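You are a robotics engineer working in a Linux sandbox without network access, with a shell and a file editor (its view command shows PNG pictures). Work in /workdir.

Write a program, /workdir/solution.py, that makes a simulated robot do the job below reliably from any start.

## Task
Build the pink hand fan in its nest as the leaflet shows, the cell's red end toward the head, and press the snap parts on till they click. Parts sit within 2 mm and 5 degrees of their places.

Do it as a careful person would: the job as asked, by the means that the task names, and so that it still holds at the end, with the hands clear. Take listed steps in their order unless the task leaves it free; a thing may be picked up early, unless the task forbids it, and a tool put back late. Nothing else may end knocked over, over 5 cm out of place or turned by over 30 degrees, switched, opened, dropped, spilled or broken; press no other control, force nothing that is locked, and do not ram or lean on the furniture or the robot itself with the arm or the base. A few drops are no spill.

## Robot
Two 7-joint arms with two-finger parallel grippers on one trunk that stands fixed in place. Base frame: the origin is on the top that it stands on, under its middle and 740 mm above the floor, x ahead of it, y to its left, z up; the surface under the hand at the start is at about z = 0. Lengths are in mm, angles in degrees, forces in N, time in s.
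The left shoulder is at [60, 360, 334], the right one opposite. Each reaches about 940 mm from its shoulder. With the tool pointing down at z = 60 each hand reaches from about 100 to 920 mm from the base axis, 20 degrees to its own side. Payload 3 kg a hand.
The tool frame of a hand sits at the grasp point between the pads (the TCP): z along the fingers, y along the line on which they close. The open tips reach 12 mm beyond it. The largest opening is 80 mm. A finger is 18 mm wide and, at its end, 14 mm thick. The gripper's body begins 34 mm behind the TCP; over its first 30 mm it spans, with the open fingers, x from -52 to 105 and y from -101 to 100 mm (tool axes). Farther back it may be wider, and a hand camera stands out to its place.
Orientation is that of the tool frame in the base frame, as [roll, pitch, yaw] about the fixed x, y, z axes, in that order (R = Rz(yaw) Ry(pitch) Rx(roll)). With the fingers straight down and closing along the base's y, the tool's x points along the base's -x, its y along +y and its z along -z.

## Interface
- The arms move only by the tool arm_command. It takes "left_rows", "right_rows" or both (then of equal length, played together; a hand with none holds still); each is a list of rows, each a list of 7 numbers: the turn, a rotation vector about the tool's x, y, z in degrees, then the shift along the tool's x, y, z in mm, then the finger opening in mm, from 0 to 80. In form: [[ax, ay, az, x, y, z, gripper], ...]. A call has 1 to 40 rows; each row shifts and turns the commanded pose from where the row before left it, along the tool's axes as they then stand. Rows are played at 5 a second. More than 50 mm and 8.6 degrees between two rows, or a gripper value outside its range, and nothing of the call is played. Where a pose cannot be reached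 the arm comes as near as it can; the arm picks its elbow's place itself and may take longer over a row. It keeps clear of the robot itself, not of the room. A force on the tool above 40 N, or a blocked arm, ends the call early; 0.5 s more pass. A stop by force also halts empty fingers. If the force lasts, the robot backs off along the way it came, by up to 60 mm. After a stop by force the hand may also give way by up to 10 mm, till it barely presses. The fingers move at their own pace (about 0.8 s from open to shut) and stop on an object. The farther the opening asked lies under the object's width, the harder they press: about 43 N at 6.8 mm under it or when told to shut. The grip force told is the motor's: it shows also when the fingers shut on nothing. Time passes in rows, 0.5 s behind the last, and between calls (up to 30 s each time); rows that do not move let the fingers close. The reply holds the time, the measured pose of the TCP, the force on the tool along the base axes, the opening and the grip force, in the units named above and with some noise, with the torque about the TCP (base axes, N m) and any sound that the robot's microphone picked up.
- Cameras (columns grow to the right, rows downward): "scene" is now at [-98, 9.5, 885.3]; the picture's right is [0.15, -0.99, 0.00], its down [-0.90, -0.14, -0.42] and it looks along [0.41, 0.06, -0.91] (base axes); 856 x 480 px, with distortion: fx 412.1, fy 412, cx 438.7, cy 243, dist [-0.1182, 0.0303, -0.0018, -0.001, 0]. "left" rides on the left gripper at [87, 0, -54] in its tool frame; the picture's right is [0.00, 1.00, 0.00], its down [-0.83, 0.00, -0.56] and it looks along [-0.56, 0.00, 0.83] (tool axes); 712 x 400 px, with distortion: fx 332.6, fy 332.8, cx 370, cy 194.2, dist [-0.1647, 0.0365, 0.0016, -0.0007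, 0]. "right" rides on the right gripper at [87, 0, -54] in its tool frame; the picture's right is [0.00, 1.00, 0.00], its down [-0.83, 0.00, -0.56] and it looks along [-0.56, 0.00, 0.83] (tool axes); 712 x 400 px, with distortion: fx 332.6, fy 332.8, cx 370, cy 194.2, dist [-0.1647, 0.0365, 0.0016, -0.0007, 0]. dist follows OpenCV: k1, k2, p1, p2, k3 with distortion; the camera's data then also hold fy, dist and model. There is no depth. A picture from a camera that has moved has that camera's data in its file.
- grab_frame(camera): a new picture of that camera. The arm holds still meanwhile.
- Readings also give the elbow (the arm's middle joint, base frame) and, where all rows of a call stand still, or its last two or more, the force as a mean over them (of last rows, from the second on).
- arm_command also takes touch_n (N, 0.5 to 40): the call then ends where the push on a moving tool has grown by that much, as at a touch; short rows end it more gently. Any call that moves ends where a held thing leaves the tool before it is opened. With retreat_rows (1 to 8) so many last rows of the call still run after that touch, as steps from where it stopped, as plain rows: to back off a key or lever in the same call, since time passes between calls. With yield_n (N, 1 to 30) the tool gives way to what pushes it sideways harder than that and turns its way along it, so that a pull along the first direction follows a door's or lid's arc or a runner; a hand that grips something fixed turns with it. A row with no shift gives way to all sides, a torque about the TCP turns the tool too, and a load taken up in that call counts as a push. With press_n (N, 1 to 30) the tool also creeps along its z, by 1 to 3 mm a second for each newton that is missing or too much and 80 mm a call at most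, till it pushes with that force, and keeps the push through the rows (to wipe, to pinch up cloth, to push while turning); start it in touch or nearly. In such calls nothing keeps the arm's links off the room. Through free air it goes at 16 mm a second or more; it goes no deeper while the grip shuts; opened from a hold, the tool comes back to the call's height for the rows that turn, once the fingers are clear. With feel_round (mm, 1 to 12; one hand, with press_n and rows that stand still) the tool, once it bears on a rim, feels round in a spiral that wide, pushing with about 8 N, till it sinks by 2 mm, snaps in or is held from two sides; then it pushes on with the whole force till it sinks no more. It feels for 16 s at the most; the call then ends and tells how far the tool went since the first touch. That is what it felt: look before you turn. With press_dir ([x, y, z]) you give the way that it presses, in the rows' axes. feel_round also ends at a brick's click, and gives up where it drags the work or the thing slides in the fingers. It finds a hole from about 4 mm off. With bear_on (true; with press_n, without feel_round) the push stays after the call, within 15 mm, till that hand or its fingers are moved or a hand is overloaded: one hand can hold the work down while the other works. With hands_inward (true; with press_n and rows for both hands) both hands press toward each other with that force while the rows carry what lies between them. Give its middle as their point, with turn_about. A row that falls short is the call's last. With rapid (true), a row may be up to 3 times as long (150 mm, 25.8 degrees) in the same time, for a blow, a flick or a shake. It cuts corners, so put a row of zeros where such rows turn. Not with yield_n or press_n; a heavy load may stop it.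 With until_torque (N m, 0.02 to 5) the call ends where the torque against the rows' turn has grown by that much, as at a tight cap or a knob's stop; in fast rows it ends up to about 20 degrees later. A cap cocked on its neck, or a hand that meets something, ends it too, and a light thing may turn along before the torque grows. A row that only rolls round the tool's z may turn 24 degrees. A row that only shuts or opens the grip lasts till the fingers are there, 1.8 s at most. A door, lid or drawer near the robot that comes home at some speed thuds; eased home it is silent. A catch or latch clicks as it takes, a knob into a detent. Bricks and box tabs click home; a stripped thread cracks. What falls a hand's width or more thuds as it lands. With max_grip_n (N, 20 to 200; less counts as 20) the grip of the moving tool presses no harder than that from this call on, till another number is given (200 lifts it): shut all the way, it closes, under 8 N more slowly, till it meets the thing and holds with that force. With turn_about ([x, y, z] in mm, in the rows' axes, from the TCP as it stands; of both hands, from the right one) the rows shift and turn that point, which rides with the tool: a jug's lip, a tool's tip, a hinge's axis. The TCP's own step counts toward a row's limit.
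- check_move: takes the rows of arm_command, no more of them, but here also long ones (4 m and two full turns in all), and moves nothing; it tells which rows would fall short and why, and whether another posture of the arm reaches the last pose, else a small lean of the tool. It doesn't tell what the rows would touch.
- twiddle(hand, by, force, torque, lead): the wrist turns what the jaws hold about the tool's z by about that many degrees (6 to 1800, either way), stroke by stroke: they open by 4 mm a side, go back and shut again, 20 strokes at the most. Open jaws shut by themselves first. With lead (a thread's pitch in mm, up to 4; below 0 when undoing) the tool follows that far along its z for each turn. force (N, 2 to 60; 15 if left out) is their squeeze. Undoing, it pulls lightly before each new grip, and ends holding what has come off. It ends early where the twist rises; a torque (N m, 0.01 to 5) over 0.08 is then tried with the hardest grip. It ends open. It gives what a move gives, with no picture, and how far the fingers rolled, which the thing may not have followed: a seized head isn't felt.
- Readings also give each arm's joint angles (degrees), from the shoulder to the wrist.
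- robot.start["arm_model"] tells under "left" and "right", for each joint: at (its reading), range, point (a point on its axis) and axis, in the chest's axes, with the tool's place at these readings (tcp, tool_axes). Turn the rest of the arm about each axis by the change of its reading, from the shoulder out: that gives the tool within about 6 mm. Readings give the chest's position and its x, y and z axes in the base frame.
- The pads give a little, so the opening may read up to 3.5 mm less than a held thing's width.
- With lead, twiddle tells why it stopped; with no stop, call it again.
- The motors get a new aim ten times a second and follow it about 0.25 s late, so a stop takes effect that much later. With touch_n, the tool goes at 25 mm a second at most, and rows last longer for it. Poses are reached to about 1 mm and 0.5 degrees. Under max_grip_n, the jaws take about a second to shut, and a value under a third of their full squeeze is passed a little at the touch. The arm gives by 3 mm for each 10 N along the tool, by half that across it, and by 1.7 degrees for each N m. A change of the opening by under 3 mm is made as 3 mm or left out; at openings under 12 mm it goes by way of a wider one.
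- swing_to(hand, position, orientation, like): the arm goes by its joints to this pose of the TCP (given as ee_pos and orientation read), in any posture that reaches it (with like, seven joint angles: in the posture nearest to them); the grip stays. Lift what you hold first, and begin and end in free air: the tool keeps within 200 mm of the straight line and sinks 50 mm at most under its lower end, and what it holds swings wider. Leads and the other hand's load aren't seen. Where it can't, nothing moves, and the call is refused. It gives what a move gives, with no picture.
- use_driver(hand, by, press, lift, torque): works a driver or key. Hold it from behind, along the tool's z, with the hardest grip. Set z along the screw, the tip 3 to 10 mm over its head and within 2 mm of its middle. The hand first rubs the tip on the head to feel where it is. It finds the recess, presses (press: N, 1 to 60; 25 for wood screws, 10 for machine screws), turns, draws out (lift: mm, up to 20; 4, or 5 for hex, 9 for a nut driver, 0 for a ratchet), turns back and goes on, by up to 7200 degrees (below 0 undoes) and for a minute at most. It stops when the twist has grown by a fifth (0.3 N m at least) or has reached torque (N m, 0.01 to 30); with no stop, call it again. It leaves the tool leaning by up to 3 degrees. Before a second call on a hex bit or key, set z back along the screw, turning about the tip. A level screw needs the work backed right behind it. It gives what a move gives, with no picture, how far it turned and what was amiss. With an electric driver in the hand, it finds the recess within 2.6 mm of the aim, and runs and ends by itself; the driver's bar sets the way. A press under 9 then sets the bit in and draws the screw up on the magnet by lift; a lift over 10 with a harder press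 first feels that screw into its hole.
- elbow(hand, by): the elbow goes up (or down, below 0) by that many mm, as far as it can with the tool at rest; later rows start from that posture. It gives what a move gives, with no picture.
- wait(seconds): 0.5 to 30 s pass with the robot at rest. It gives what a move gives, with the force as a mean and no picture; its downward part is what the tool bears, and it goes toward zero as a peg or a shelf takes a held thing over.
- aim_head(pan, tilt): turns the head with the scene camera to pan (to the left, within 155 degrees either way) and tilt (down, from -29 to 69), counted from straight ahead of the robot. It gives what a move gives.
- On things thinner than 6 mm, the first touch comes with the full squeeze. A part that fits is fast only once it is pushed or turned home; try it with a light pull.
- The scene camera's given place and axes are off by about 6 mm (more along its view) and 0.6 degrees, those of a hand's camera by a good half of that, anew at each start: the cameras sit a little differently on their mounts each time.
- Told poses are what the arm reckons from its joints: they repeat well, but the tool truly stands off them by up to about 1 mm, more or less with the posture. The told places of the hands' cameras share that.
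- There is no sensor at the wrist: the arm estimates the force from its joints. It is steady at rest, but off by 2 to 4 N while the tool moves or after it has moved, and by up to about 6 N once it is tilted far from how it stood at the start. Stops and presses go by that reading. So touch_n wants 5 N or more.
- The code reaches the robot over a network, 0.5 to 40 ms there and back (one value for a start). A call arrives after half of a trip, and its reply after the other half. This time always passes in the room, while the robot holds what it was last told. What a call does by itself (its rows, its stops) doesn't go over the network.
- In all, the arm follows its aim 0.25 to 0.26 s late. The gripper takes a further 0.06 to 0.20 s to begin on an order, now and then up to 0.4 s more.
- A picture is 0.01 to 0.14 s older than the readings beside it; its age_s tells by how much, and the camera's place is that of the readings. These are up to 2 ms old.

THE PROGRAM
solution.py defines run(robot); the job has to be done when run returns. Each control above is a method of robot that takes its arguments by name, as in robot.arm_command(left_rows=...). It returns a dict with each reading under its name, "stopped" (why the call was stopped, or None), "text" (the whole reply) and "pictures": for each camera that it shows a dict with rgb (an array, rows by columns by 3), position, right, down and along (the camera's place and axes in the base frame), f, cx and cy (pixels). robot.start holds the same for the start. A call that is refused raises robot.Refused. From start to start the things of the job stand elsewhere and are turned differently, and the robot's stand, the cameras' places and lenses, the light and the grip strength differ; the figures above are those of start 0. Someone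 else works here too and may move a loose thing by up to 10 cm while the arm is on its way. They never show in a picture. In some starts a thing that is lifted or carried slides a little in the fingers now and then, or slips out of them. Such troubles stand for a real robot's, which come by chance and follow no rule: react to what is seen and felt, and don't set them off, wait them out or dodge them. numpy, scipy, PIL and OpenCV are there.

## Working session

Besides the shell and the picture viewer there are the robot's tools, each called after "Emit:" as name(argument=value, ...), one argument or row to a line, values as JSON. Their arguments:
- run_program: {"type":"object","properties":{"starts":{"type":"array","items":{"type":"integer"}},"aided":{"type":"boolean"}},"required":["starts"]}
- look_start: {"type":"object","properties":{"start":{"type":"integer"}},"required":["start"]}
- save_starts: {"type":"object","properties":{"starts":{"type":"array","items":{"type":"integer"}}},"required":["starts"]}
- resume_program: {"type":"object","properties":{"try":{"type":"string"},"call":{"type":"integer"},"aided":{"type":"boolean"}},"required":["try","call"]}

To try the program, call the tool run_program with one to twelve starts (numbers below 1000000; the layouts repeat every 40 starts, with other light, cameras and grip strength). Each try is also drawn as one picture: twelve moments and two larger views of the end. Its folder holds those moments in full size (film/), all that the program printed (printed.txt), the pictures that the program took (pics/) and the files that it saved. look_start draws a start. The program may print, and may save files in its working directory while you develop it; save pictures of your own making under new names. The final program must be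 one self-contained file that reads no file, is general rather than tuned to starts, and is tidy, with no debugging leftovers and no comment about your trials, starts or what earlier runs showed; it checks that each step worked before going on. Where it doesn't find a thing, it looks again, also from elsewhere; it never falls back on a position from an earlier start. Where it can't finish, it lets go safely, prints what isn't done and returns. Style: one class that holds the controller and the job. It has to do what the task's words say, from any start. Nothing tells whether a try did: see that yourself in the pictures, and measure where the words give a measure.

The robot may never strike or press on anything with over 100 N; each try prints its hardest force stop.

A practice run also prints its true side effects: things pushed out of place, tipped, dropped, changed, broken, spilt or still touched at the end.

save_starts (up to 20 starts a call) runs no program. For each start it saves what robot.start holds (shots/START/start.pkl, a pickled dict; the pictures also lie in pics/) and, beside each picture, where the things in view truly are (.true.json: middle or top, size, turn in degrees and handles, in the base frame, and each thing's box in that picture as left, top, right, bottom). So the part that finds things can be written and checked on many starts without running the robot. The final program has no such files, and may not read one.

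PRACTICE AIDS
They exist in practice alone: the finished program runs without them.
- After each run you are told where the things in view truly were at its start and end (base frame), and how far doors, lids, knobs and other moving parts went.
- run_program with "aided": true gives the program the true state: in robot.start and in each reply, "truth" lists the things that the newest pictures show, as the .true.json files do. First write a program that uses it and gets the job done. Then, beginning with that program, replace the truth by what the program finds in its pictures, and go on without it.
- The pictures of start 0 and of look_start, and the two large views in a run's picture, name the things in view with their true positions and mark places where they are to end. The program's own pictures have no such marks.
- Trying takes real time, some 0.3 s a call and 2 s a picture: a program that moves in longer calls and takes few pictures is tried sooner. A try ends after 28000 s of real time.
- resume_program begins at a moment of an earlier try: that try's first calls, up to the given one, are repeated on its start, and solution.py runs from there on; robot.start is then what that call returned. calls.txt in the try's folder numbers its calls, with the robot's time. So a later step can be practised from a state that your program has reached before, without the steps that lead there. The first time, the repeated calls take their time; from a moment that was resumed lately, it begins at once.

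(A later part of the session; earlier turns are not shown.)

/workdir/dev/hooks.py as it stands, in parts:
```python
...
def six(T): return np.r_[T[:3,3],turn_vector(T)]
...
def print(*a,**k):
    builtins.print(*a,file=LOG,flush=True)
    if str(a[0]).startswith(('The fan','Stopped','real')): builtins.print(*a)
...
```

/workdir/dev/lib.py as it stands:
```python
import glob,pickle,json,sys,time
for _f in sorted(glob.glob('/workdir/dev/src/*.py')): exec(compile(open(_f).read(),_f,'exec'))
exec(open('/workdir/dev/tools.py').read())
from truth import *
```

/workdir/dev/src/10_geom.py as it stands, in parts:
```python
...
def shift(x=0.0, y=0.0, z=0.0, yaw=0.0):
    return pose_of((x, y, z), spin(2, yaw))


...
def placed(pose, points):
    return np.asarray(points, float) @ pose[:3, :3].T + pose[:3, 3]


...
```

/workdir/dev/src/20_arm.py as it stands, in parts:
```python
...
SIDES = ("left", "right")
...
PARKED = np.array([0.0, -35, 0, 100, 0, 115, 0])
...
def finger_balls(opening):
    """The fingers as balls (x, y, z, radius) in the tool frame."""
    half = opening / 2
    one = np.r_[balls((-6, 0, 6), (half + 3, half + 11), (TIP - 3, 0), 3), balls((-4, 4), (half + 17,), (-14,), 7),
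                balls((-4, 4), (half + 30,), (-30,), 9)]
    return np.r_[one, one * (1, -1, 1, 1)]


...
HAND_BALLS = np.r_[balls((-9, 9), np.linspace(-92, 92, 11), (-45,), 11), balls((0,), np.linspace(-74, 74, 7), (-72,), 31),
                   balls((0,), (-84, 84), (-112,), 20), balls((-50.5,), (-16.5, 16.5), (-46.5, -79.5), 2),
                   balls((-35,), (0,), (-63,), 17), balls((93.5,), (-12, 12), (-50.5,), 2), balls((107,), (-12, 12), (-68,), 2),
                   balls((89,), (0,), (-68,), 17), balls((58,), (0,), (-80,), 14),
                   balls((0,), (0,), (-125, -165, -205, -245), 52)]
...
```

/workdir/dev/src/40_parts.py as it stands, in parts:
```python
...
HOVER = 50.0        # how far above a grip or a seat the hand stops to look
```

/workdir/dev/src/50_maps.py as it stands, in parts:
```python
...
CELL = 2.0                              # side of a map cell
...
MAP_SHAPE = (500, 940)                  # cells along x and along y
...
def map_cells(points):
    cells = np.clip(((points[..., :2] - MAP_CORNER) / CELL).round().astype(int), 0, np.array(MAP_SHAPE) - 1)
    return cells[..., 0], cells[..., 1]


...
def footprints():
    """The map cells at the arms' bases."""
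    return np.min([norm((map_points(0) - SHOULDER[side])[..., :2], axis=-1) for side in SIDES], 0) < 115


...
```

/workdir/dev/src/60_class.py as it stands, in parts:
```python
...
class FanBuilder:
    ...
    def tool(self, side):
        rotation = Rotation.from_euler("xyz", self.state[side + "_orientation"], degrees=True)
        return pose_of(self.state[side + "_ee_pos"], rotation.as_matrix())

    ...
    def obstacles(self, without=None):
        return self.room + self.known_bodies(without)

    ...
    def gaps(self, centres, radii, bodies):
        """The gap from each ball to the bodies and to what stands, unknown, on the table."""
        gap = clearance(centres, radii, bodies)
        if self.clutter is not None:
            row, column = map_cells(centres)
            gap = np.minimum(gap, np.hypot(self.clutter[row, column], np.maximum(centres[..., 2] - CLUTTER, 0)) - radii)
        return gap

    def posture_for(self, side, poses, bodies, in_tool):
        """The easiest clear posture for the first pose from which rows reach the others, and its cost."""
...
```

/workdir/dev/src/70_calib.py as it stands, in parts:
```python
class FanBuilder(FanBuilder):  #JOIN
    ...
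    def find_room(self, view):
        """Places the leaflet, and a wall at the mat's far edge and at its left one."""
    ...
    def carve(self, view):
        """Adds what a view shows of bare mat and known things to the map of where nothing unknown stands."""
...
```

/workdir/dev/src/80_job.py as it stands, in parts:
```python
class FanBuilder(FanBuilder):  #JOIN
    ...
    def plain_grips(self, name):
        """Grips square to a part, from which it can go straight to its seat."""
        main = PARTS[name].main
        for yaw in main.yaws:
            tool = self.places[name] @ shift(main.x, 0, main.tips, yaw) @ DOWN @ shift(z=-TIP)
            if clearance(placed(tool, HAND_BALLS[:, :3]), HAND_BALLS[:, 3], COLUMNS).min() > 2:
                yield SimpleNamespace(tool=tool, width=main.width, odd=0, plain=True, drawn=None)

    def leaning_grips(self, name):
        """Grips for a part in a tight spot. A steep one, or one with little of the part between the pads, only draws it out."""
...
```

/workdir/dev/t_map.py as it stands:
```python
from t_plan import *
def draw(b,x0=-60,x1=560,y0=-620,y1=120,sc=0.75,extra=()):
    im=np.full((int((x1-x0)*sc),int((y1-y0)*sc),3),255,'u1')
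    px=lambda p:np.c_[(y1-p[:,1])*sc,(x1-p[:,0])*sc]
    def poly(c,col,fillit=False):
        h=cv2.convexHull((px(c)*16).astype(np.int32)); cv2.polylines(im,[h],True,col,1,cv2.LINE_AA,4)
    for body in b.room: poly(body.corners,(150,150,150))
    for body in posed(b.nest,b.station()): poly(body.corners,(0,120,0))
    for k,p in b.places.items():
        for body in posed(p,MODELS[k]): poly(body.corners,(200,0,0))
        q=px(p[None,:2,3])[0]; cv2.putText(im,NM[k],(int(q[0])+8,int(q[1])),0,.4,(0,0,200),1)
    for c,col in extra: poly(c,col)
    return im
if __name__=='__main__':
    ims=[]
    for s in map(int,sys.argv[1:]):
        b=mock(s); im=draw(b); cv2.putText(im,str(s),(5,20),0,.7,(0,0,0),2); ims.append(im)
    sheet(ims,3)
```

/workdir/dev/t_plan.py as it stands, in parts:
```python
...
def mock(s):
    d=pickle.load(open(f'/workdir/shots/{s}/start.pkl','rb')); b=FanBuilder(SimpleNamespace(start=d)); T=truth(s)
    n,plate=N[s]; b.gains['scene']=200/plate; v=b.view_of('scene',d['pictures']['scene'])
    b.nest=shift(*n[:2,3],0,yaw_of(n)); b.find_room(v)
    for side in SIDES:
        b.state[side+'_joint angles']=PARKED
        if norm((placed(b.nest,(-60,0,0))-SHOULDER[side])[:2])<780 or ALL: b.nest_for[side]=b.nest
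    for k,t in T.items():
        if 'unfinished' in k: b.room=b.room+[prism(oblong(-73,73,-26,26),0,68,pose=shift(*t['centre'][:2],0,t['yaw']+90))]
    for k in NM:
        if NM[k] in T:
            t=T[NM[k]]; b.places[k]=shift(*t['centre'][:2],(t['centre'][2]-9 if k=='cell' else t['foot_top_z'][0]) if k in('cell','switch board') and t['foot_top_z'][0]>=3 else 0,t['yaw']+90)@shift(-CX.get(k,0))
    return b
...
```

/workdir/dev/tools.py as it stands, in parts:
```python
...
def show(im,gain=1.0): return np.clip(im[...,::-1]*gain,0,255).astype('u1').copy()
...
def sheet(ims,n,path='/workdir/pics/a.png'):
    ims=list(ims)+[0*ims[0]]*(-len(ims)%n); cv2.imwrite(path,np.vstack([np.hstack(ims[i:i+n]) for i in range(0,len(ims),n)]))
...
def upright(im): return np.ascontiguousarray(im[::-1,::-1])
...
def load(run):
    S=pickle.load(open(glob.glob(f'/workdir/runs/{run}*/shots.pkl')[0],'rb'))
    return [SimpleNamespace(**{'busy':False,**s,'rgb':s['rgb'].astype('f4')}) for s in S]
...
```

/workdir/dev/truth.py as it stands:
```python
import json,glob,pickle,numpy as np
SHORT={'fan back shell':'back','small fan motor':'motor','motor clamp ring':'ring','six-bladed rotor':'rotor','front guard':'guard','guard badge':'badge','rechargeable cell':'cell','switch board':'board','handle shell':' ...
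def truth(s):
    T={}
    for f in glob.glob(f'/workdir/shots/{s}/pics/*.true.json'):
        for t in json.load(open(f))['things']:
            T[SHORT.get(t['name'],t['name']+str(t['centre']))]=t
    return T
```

```bash
cd /workdir/runs; echo "#### 33"; grep -n -i "cell" 018_start33/log.txt | cut -c1-200; echo "#### 32"; head -50 018_start32/log.txt | cut -c1-170
```

```text
#### 33
4:survey 44 shell(123,150) guard(405,88) rotor(529,-384) badge(477,-230) shell(309,168) rest(213,-238) ring(399,-232) motor(279,46) button(379,-312) cell(213,-268) board(323,-438)
6:--- move aside cell {'only_if_askew': True}
7: grip cell None 0.6
8: fit cell [ 209.89 -267.59    0.  ] 86 tilt 0 0.62 69
9: grip cell None 0.4
10: fit cell [ 210.05 -267.94    0.  ] 86 tilt 0 0.6 67
11: grip cell None 0.5
12: fit cell [ 209.95 -267.93    0.  ] 86 tilt 0 0.61 68
13: grip cell None 0.4
93:===== cell 265 339.4
94: grip cell None 0.6
95: fit cell [ 210.15 -267.66    0.  ] 86 tilt 0 0.63 70
96: grip cell None 0.6
97: fit cell [ 209.97 -267.67    0.  ] 86 tilt 0 0.64 71
98: grip cell None 0.6
99: fit cell [ 209.96 -267.63    0.  ] 86 tilt 0 0.6 67
100: grip cell None 0.7
101:Stopped: the cell was not found or can't be reached. Not fitted: cell, switch board, handle shell, push button.
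#### 32
calib left [ 84.62   1.4  -53.18 -26.58 -26.93  86.53] [363.48 -19.81   0.01] [0.96 1.   1.09] 28.8
  swing right [235. -16.  92.] [  63.    4.    0.  159.   -0.   17. -177.] [-10.   0.  10.  -0.  -3.   0.   2.] None
calib right [ 88.19   2.19 -52.49 -27.   -27.33  87.07] [362.84 -20.2    0.01] [0.94 1.   1.09] 63.4
survey 45 shell(369,116) guard(373,382) rotor(381,-408) badge(397,-130) shell(233,326) rest(239,-184) ring(13,-80) motor(259,162) button(247,-298) cell(271,-370) board(32
 grip badge ('left', 171, 'aside', 51, -126, 33, '', [66, 42, -1, 98, -32, 62, -39]) 1.2
--- move aside badge {}
 grip badge ('right', 91, 'aside', 45, 34, 12, '', [34, 13, 0, 162, 1, -7, -1]) 1.0
 fit badge [ 374.92 -221.17   -0.01] 0 tilt 0 0.97 72
 grip badge ('right', 20, 'aside', 51, 20, 0, '', [26, 6, -1, 165, 1, 9, 3]) 0.7
 fit badge [ 375.08 -221.17    0.  ] 0 tilt 0 0.86 64
 grip badge ('right', 15, 'aside', 51, 20, 0, '', [26, 6, -1, 165, 1, 9, 3]) 0.7
 take True 61 34.6 33.2
 lower -0.3 [[-0.6, 0.6, -0.3], [-0.1, -0.1, -0.1], [-0.0, 0.2, 7.7]] [-0.1 -1.5  1.2] 67
 aside badge True [ 387.76 -195.04    0.2 ]
--- move aside cell {'only_if_askew': True}
 grip cell ('right', 128, 'aside', 33, -15, 28, '', [-8, 5, 2, 163, 6, 40, 3]) 1.2
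 fit cell [ 265.85 -369.7     0.  ] -16 tilt 0 0.95 105
 grip cell ('left', 211, 'aside', 33, 164, 0, '', [56, 62, 29, 67, -30, 58, -109]) 0.0
 fit cell [ 266.24 -369.18   -0.  ] -16 tilt 0 0.75 83
 grip cell ('left', 137, 'aside', 33, 164, 0, '', [58, 60, 24, 68, -25, 57, -111]) 0.1
--- move aside switch board {'only_if_askew': True}
 grip switch board ('left', 71, 'aside', 27, 113, 0, '', [68, 47, 0, 88, 0, 45, -179]) 0.1
 fit switch board [ 323.37 -290.56    0.  ] 90 tilt 0 0.99 66
 grip switch board ('left', 66, 'aside', 27, 90, 0, '', [61, 47, 8, 89, -8, 45, -197]) 0.1
 fit switch board [ 323.4  -290.76   -0.  ] 90 tilt 0 1.0 67
 grip switch board ('left', 61, 'aside', 27, 90, 0, '', [61, 47, 8, 89, -8, 45, -197]) 0.1
===== back shell 89 138.3
 grip back shell ('right', 670, 'aside', 49.3, 96, 33, '', [70, 73, -1, 40, -13, 97, -25]) 0.3
 fit back shell [370.36 115.64  -0.  ] -84 tilt 0 0.93 102
 grip back shell ('right', 636, 'aside', 49.3, 96, 33, '', [70, 73, -1, 41, -14, 97, -25]) 0.3
 take True 103 33.2 33.0
 lower 6.8 [[0.1, -0.5, 0.5], [-0.0, -0.4, 0.8], [-0.4, -0.0, 14.8]] [ 1.2 -1.3  1.5] 110
 aside back shell True [ 265.92  157.84 -134.84]
 grip back shell ('right', 96, 'direct', 49.3, -135, 0, '', [66, 35, 0, 111, 0, 34, -159]) 0.2
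 fit back shell [270.25 154.08  19.66] -134 tilt 23 0.92 94
 grip back shell ('right', 446, 'aside', 49.3, -134, 23, '', [55, 34, 4, 111, 35, 39, -195]) 0.1
 fit back shell [270.61 154.19  19.73] -134 tilt 24 0.91 138
 grip back shell ('right', 437, 'aside', 49.3, -134, 24, '', [54, 34, 6, 112, 35, 38, -195]) 0.1
  STOP 129 arm_command stopped in row 2 (right hand): the held thing left the tool; the commanded pose is now the measured one
 take False 130 0.0 25.3
 grip back shell ('right', 73, 'direct', 49.3, -134, 0, '', [65, 35, -1, 112, 1, 33, -163]) 0.2
 fit back shell [283.33 156.53  17.34] -133 tilt 21 0.88 101
 grip back shell ('right', 442, 'aside', 49.3, -133, 21, '', [58, 35, 2, 109, 32, 39, -193]) 0.1
 fit back shell [283.68 156.84  17.15] -133 tilt 20 0.96 145
 grip back shell ('right', 431, 'aside', 49.3, -133, 20, '', [59, 35, 1, 109, 33, 39, -193]) 0.1
 take True 145 33.2 32.9
 lower 24.4 [[0.1, 0.2, 0.5], [0.6, 0.3, 3.4]] [ 0.9 -1.   1.9] 148
 aside back shell True [ 266.78  158.36 -134.9 ]
 grip back shell ('right', 49, 'direct', 49.3, -135, 0, '', [65, 35, 0, 111, 0, 34, -159]) 0.1
 fit back shell [270.61 150.91  18.93] -132 tilt 23 0.9 97
```

```bash
cd /workdir/dev; cat > t.py <<'E'
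from lib import *
S=load('018_start32')
I=[i for i,v in enumerate(S) if v.tag=='hover back shell']
ims=[upright(show(S[i].rgb)) for i in I[:4]]
S=load('018_start33'); I=[i for i,v in enumerate(S) if v.tag=='hover cell']
ims+=[upright(show(S[I[0]].rgb))]
S=load('018_start6'); I=[i for i,v in enumerate(S) if v.tag=='hover cell']
ims+=[upright(show(S[I[0]].rgb))]
sheet(ims,2)
E
python t.py; python t_map.py 32 6 21; cp ../pics/a.png ../pics/b.png; python t.py
```

```text
(no output)
```

View /workdir/pics/a.png

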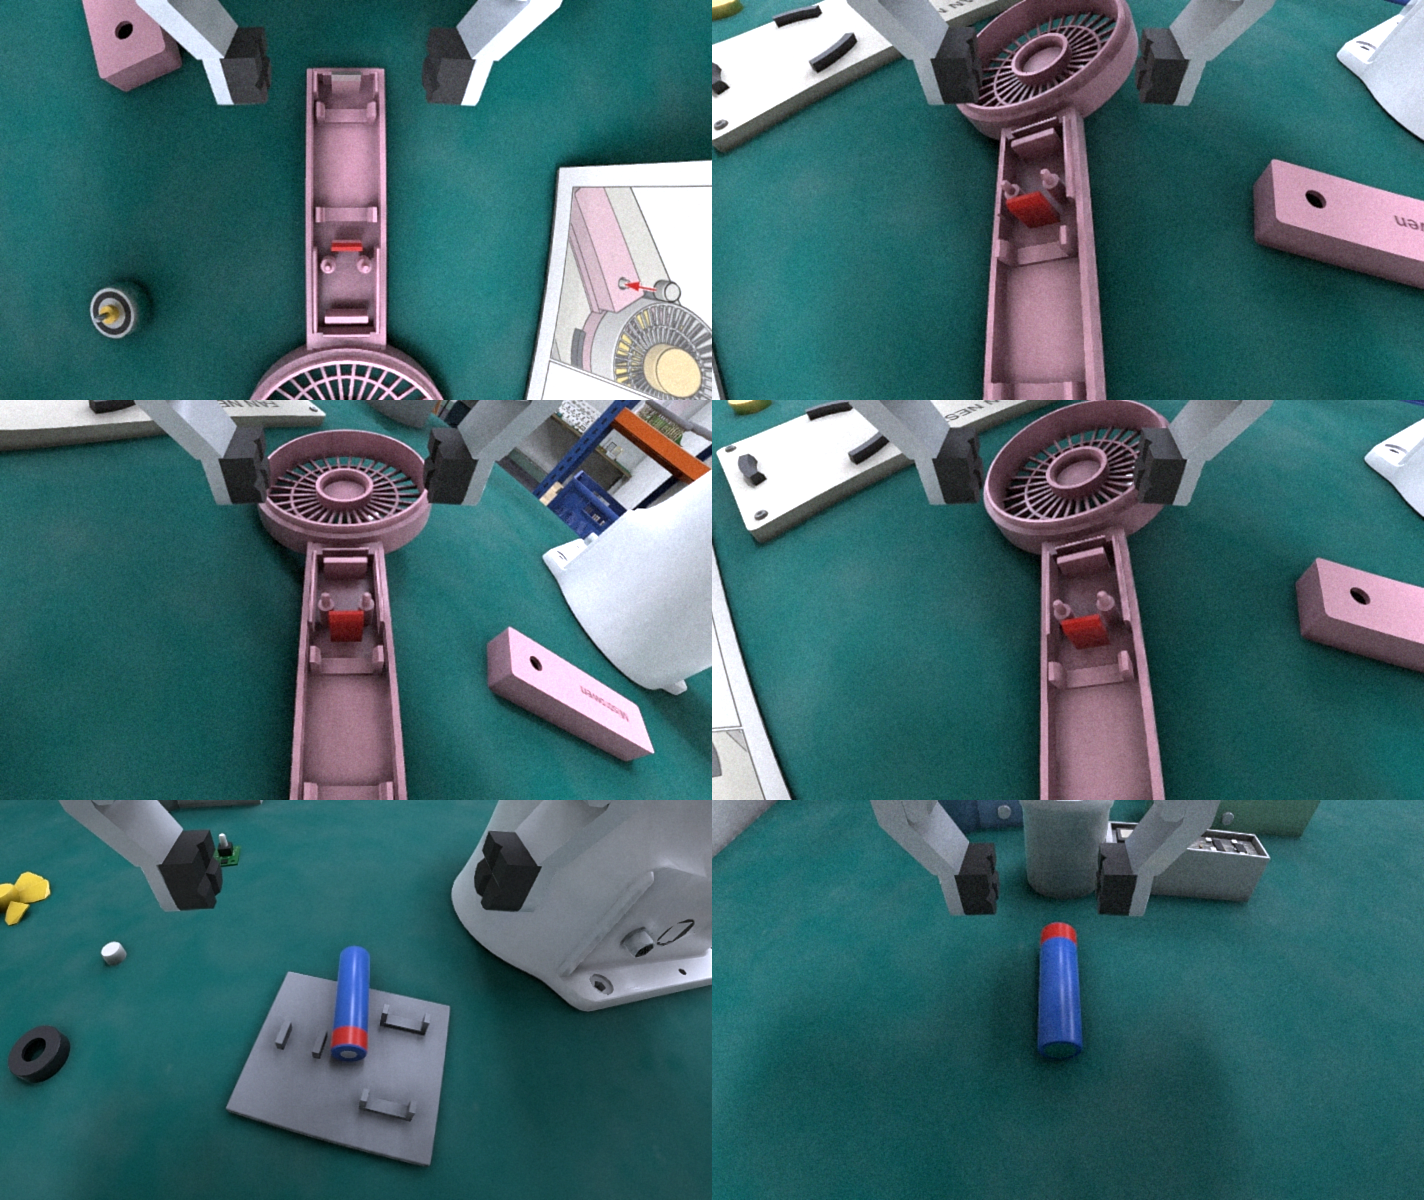

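```bash
cd /workdir/dev
cat > replay.py <<'E'
from t_map import *
def replay(run,i):
    """The builder as it stood at shot i."""
    S=load(run); s=int(run.split('start')[1])%40; d=pickle.load(open(f'/workdir/shots/{s}/start.pkl','rb')); b=FanBuilder(SimpleNamespace(start=d))
    i%=len(S); v=S[i]
    for side in SIDES: b.state[side+'_joint angles']=PARKED; b.nest_for[side]=v.nest
    if hasattr(v,'flat'):
        b.room=v.room; b.leaflet=v.leaflet; b.nest_for=v.nest_for; b.flat=np.unpackbits(v.flat)[:np.prod(MAP_SHAPE)].reshape(MAP_SHAPE)>0; b.nest=v.nest; b.places=dict(v.places); b.built=list(v.built); b.fan=v.fan
        unknown=cv2.morphologyEx((~b.flat).astype(np.uint8),cv2.MORPH_OPEN,np.ones((5,5))); b.clutter=CELL*cv2.distanceTransform(1-unknown,cv2.DIST_L2,5)
        return b,S
    for k,u in enumerate(S[:i+1]):
        if u.tag=='nest' or u.held: continue
        w=S[min(k+1,i)]; b.nest=w.nest; b.places=dict(w.places); b.built=list(w.built); b.fan=w.fan
        if u.camera=='scene': b.find_room(u); b.flat=footprints()
        b.carve(u)
    b.places=dict(v.places); b.built=list(v.built); b.fan=v.fan
    return b,S
def around(b,p,r=200,sc=1.5):
    im=draw(b,p[0]-r,p[0]+r,p[1]-r,p[1]+r,sc); g=np.indices(im.shape[:2]).transpose(1,2,0)/sc
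    row,col=map_cells(np.dstack([p[0]+r-g[...,0],p[1]+r-g[...,1]])); im[b.clutter[row,col]==0]//=2; return im
def why(b,name,n=8):
    G=list(b.plain_grips(name))+list(b.leaning_grips(name)); print(len(G),'grips')
    for g in sorted(G,key=lambda g:g.odd)[:n]:
        hand=np.r_[HAND_BALLS,finger_balls(g.width+9)]; P=placed(g.tool,hand[:,:3]); gap=b.gaps(P,hand[:,3],b.obstacles(name)); t=P[:,2]-hand[:,3]+10*(hand[:,2]>-20)
        print(round(g.odd),g.width,g.tool[:3,3],g.tool[:3,2],round(gap.min(),1),hand[gap.argmin()],round(t.min(),1),[round(min(999,b.posture_for(side,[g.tool@shift(z=-HOVER),g.tool],b.obstacles(),hand)[1])) for side in SIDES])
E
cat > t.py <<'E'
from replay import *
ims=[]
for run,name in (('018_start20','push button'),('018_start28','cell')):
    S=load(run); I=[i for i,v in enumerate(S) if name in v.places]; i=I[-1]
    b,S=replay(run,i); print(run,i,S[i].tag,six(b.places[name])); why(b,name); ims.append(around(b,b.places[name][:2,3]))
sheet(ims,2)
E
python t.py
```

```text
018_start20 47 hover push button [ 152.52 -295.86   -0.      0.      0.     -0.  ]
1 grips
191 15 [ 160.04 -290.65   14.89] [-0.45 -0.31 -0.84] -6.4 [107. -12. -68.   2.] 4.3 [108, 336]
018_start28 38 over badge [ 108.4  -257.34   -0.      0.     -0.     -0.51]
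1 grips
270 65 [ 108.53 -242.2    17.59] [-0.   -0.54 -0.84] 10.4 [ -6.  -48.    9.2   3. ] 7.0 [87, 999]
```

View /workdir/pics/a.png

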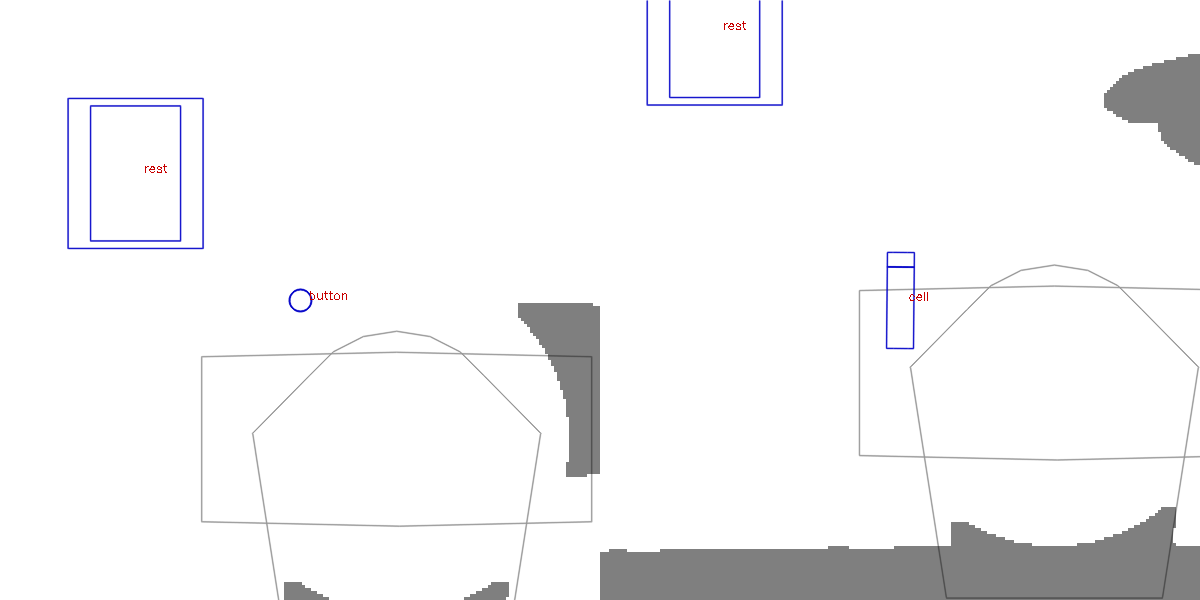

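```bash
cd /workdir; wc -l dev/src/*; ls dev runs 2>/dev/null | head -100
```

```text
   16 dev/src/00_head.py
   72 dev/src/10_geom.py
  124 dev/src/20_arm.py
  193 dev/src/30_edges.py
  140 dev/src/40_parts.py
  122 dev/src/50_maps.py
  224 dev/src/60_class.py
  173 dev/src/70_calib.py
  407 dev/src/80_job.py
 1471 total
dev:
backcams.pkl
base.py
build.py
dims.py
e1.py
e2.py
e3.py
e4.py
ed.py
edge.py
f_nest.py
f_parts.py
f_parts2.py
f_parts3.py
fx37.pkl
hooks.py
kin.py
lib.py
nest37.pkl
nests.pkl
replay.py
src
t.py
t1.py
t2.py
t3.py
t_edge.py
t_fan.py
t_held.py
t_map.py
t_nest.py
t_plan.py
t_slide.py
t_spot.py
tl
tools.py
truth.py
vt.py
x1.py
x2.py
x3.py
x4.py
x5.py

runs:
003_start0
004_start0
005_start37
006_start37
007_start37
008_start38
009_start38
010_start38
011_start25
012_start38
013_start20
013_start22
013_start24
013_start25
014_start27
015_start17
015_start20
015_start21
015_start25
015_start28
015_start36
015_start37
015_start7
016_start25
017_start28
018_start14
018_start17
018_start20
018_start21
018_start25
018_start28
018_start32
018_start33
018_start35
018_start37
018_start6
018_start7
```

```bash
cd /workdir/dev/src; cat 00_head* 10_geom* 20_arm*
```

```text
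"""Builds the pink hand fan in its nest.

Lengths are in mm, angles in degrees, forces in N. A pose is a 4 x 4 matrix.
"""
from itertools import product
from types import SimpleNamespace

import cv2
import numpy as np
from numpy.linalg import inv, norm
from scipy.ndimage import gaussian_filter1d
from scipy.sparse.csgraph import dijkstra
from scipy.spatial import ConvexHull
from scipy.spatial.distance import cdist
from scipy.spatial.transform import Rotation


# ---------------------------------------------------------------- geometry

def spin(axis, angle):
    """Rotation matrices about the x (0), y (1) or z (2) axis for an array of angles."""
    angle = np.radians(angle)
    i, j = (axis + 1) % 3, (axis + 2) % 3
    matrix = np.zeros(np.shape(angle) + (3, 3))
    matrix[..., axis, axis] = 1
    matrix[..., i, i] = matrix[..., j, j] = np.cos(angle)
    matrix[..., j, i] = np.sin(angle)
    matrix[..., i, j] = -np.sin(angle)
    return matrix


def pose_of(position, rotation):
    pose = np.eye(4)
    pose[:3, :3], pose[:3, 3] = rotation, position
    return pose


def shift(x=0.0, y=0.0, z=0.0, yaw=0.0):
    return pose_of((x, y, z), spin(2, yaw))


def turn(axis, angle):
    return pose_of((0, 0, 0), spin(axis, angle))


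def nudge(six):
    """The pose for a shift and a rotation vector."""
    return pose_of(six[:3], cv2.Rodrigues(np.radians(six[3:6]))[0])


def turn_vector(pose):
    return Rotation.from_matrix(pose[:3, :3]).as_rotvec(degrees=True)


def placed(pose, points):
    return np.asarray(points, float) @ pose[:3, :3].T + pose[:3, 3]


def yaw_of(pose):
    return np.degrees(np.arctan2(pose[1, 0], pose[0, 0]))


def tilt_of(pose):
    return np.degrees(np.arccos(np.clip(pose[2, 2], -1, 1)))


def wrapped(angle, period=360):
    return (angle + period / 2) % period - period / 2


def unit(vectors):
    return vectors / norm(vectors, axis=-1, keepdims=True)


def circle(radius, x=0.0, y=0.0):
    angles = np.linspace(0, 2 * np.pi, max(16, int(12 + 1.5 * radius)), endpoint=False)
    return np.c_[x + radius * np.cos(angles), y + radius * np.sin(angles)]


def oblong(x0, x1, y0, y1):
    return np.array([[x0, y0], [x1, y0], [x1, y1], [x0, y1]], float)


def sector(inner, outer, start, end):
    angles = np.radians(np.linspace(start, end, 9))
    arc = np.c_[np.cos(angles), np.sin(angles)]
    return np.r_[outer * arc, inner * arc[::-1]]


# ---------------------------------------------------------------- the arms

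SIDES = ("left", "right")
SHOULDER = {"left": np.array([60.0, 360, 334]), "right": np.array([60.0, -360, 334])}
SENSE = {"left": np.array([-1.0, 1, -1, 1, -1, 1, -1]), "right": np.ones(7)}
LINKS = np.array([[0, 0, 0], [0, 0, 0], [82.5, 0, 316], [-82.5, 0, 384], [0, 0, 0], [-88, 0, 0], [0, 0, 207]])
LOWEST = np.array([-164.0, -99, -164, 6, -164, -33, -209])
HIGHEST = np.array([164.0, 99, 164, 174, 164, 179, 119])
PARKED = np.array([0.0, -35, 0, 100, 0, 115, 0])
DOWN = turn(1, 180)         # fingers down, hand camera on the side of -x
TIP = 12.2                  # from the TCP to the fingertips
EYE = np.array([87.0, 0, -54])
GAZE = np.array([-0.562, 0, 0.827])


def link_frames(side, joints):
    """Origin and axes of the seven links and of the tool, for an array of postures."""
    joints = np.asarray(joints, float) * SENSE[side]
    origin, axes, frames = SHOULDER[side] + 0 * joints[..., :3], np.eye(3), []
    for i, link in enumerate(LINKS):
        axes = axes @ spin(2 - i % 2, joints[..., i])
        frames.append((origin, axes))
        origin = origin + axes @ link
    return frames + [(origin, axes)]


def tool_at(side, joints):
    return pose_of(*link_frames(side, joints)[7])


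def postures(side, pose, margin=4.0):
    """All postures that reach a pose, found in closed form for a row of angles of the last joint."""
    q7 = np.arange(LOWEST[6], HIGHEST[6], 2.0) * SENSE[side][6]
    hand = pose[:3, :3] @ spin(2, -q7)
    wrist = pose[:3, 3] - LINKS[6, 2] * pose[:3, 2] - LINKS[5, 0] * hand[:, :, 0]
    back = np.einsum("nji,nj->ni", hand, SHOULDER[side] - wrist)
    upper, lower = norm(LINKS[2]), norm(LINKS[3])
    crook = np.arcsin(LINKS[2, 0] / upper) - np.arcsin(LINKS[3, 0] / lower)
    found = []
    with np.errstate(invalid="ignore"):
        q4 = np.degrees(np.arccos(((back ** 2).sum(1) - upper ** 2 - lower ** 2) / (2 * upper * lower)) + crook)
        span = -(spin(1, -q4) @ LINKS[2] + LINKS[3])
        roll = np.degrees(np.arcsin(-back[:, 1] / span[:, 0]))
    for q5 in (roll, wrapped(180 - roll)):
        q6 = np.arctan2(span[:, 0] * np.cos(np.radians(q5)), span[:, 2]) - np.arctan2(back[:, 0], back[:, 2])
        q6 = wrapped(np.degrees(q6) - 90) + 90
        arm = hand @ spin(1, -q6) @ spin(2, -q5) @ spin(1, -q4)
        for sign in (1, -1):
            q1 = np.arctan2(sign * arm[:, 1, 2], sign * arm[:, 0, 2])
            q2 = sign * np.arccos(np.clip(arm[:, 2, 2], -1, 1))
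            q3 = np.arctan2(sign * arm[:, 2, 1], -sign * arm[:, 2, 0])
            found.append(np.c_[np.degrees(np.c_[q1, q2, q3]), q4, q5, q6, q7] * SENSE[side])
    found = np.concatenate(found)
    return found[((found > LOWEST + margin) & (found < HIGHEST - margin)).all(1)]


def strain(joints):
    """How awkward postures are: near a limit, with the elbow swung aside or with the wrist turned over."""
    room = np.minimum(joints - LOWEST, HIGHEST - joints)
    swivel = np.abs(joints[..., 2]) * (0.3 + np.abs(joints[..., 1]) / 60)
    return 4 * np.clip(12 - room, 0, None).sum(-1) + swivel + 0.5 * np.abs(joints[..., 4])


def balls(xs, ys, zs, radius):
    return np.array([[x, y, z, radius] for x in xs for y in ys for z in zs], float)


def finger_balls(opening):
    """The fingers as balls (x, y, z, radius) in the tool frame."""
    half = opening / 2
    one = np.r_[balls((-6, 0, 6), (half + 3, half + 11), (TIP - 3, 0), 3), balls((-4, 4), (half + 17,), (-14,), 7),
                balls((-4, 4), (half + 30,), (-30,), 9)]
    return np.r_[one, one * (1, -1, 1, 1)]


# The gripper's body, the block at its back, the hand camera on its stalk, and the wrist.
HAND_BALLS = np.r_[balls((-9, 9), np.linspace(-92, 92, 11), (-45,), 11), balls((0,), np.linspace(-74, 74, 7), (-72,), 31),
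                   balls((0,), (-84, 84), (-112,), 20), balls((-50.5,), (-16.5, 16.5), (-46.5, -79.5), 2),
                   balls((-35,), (0,), (-63,), 17), balls((93.5,), (-12, 12), (-50.5,), 2), balls((107,), (-12, 12), (-68,), 2),
                   balls((89,), (0,), (-68,), 17), balls((58,), (0,), (-80,), 14),
                   balls((0,), (0,), (-125, -165, -205, -245), 52)]


def arm_balls(side, joints, in_tool):
    """The arm from the elbow on, and the given balls of the tool frame, for an array of postures."""
    frames = link_frames(side, joints)
    elbow, wrist, (tcp, axes) = frames[3][0], frames[5][0], frames[7]
    across = 45 * frames[4][1][..., 1]
    links = [elbow + share * (wrist - elbow) for share in np.linspace(0, 1, 7)] + [wrist + across, wrist - across]
    centres = np.concatenate([np.stack(links, -2), tcp[..., None, :] + in_tool[:, :3] @ axes.swapaxes(-1, -2)], -2)
    return centres, np.r_[85, np.full(8, 65), in_tool[:, 3]]


def clearance(centres, radii, bodies):
    """The gap from each ball to the nearest of some convex bodies, up to 40 mm."""
    gap = np.full(centres.shape[:-1], 40.0)
    reach = np.broadcast_to(radii, gap.shape)
    for body in bodies:
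        near = centres[..., 2] - reach < body.corners[:, 2].max() + 40
        distance = (centres[near] @ body.planes[:, :3].T + body.planes[:, 3]).max(1)
        gap[near] = np.minimum(gap[near], distance - reach[near])
    return gap


def way_stations(side, start, goal):
    """Postures through which an arm may go from one to another: raised ones on the way, and drawn-in ones."""
    stations, ends = [], [tool_at(side, start)[:3, 3], tool_at(side, goal)[:3, 3]]
    for share in (0, 0.25, 0.5, 0.75, 1):
        between = start + share * (goal - start)
        for rise in (0, 40, 100, 220):
            position = ends[0] + share * (ends[1] - ends[0]) + (0, 0, rise)
            found = postures(side, pose_of(position, tool_at(side, between)[:3, :3]))
            if len(found):
                stations.append(found[np.abs(found - between).sum(1).argmin()])
    shapes = [PARKED, PARKED + (0, 0, 0, 25, 0, -35, 0)]
    for radius, height in ((330, 130), (360, 240), (400, 380), (520, 150), (520, 380)):
        found = postures(side, shift(*SHOULDER[side][:2]) @ shift(radius, 0, height) @ DOWN)
        shapes.append(found[strain(found).argmin()])
    for shape in shapes:
        for q1 in (start[0] + start[2], goal[0] + goal[2], (start[0] + start[2] + goal[0] + goal[2]) / 2, 0):
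            stations += [np.r_[np.clip(q1, -150, 150), shape[1:6], q7] for q7 in (start[6], goal[6])]
    return np.array(stations)
```

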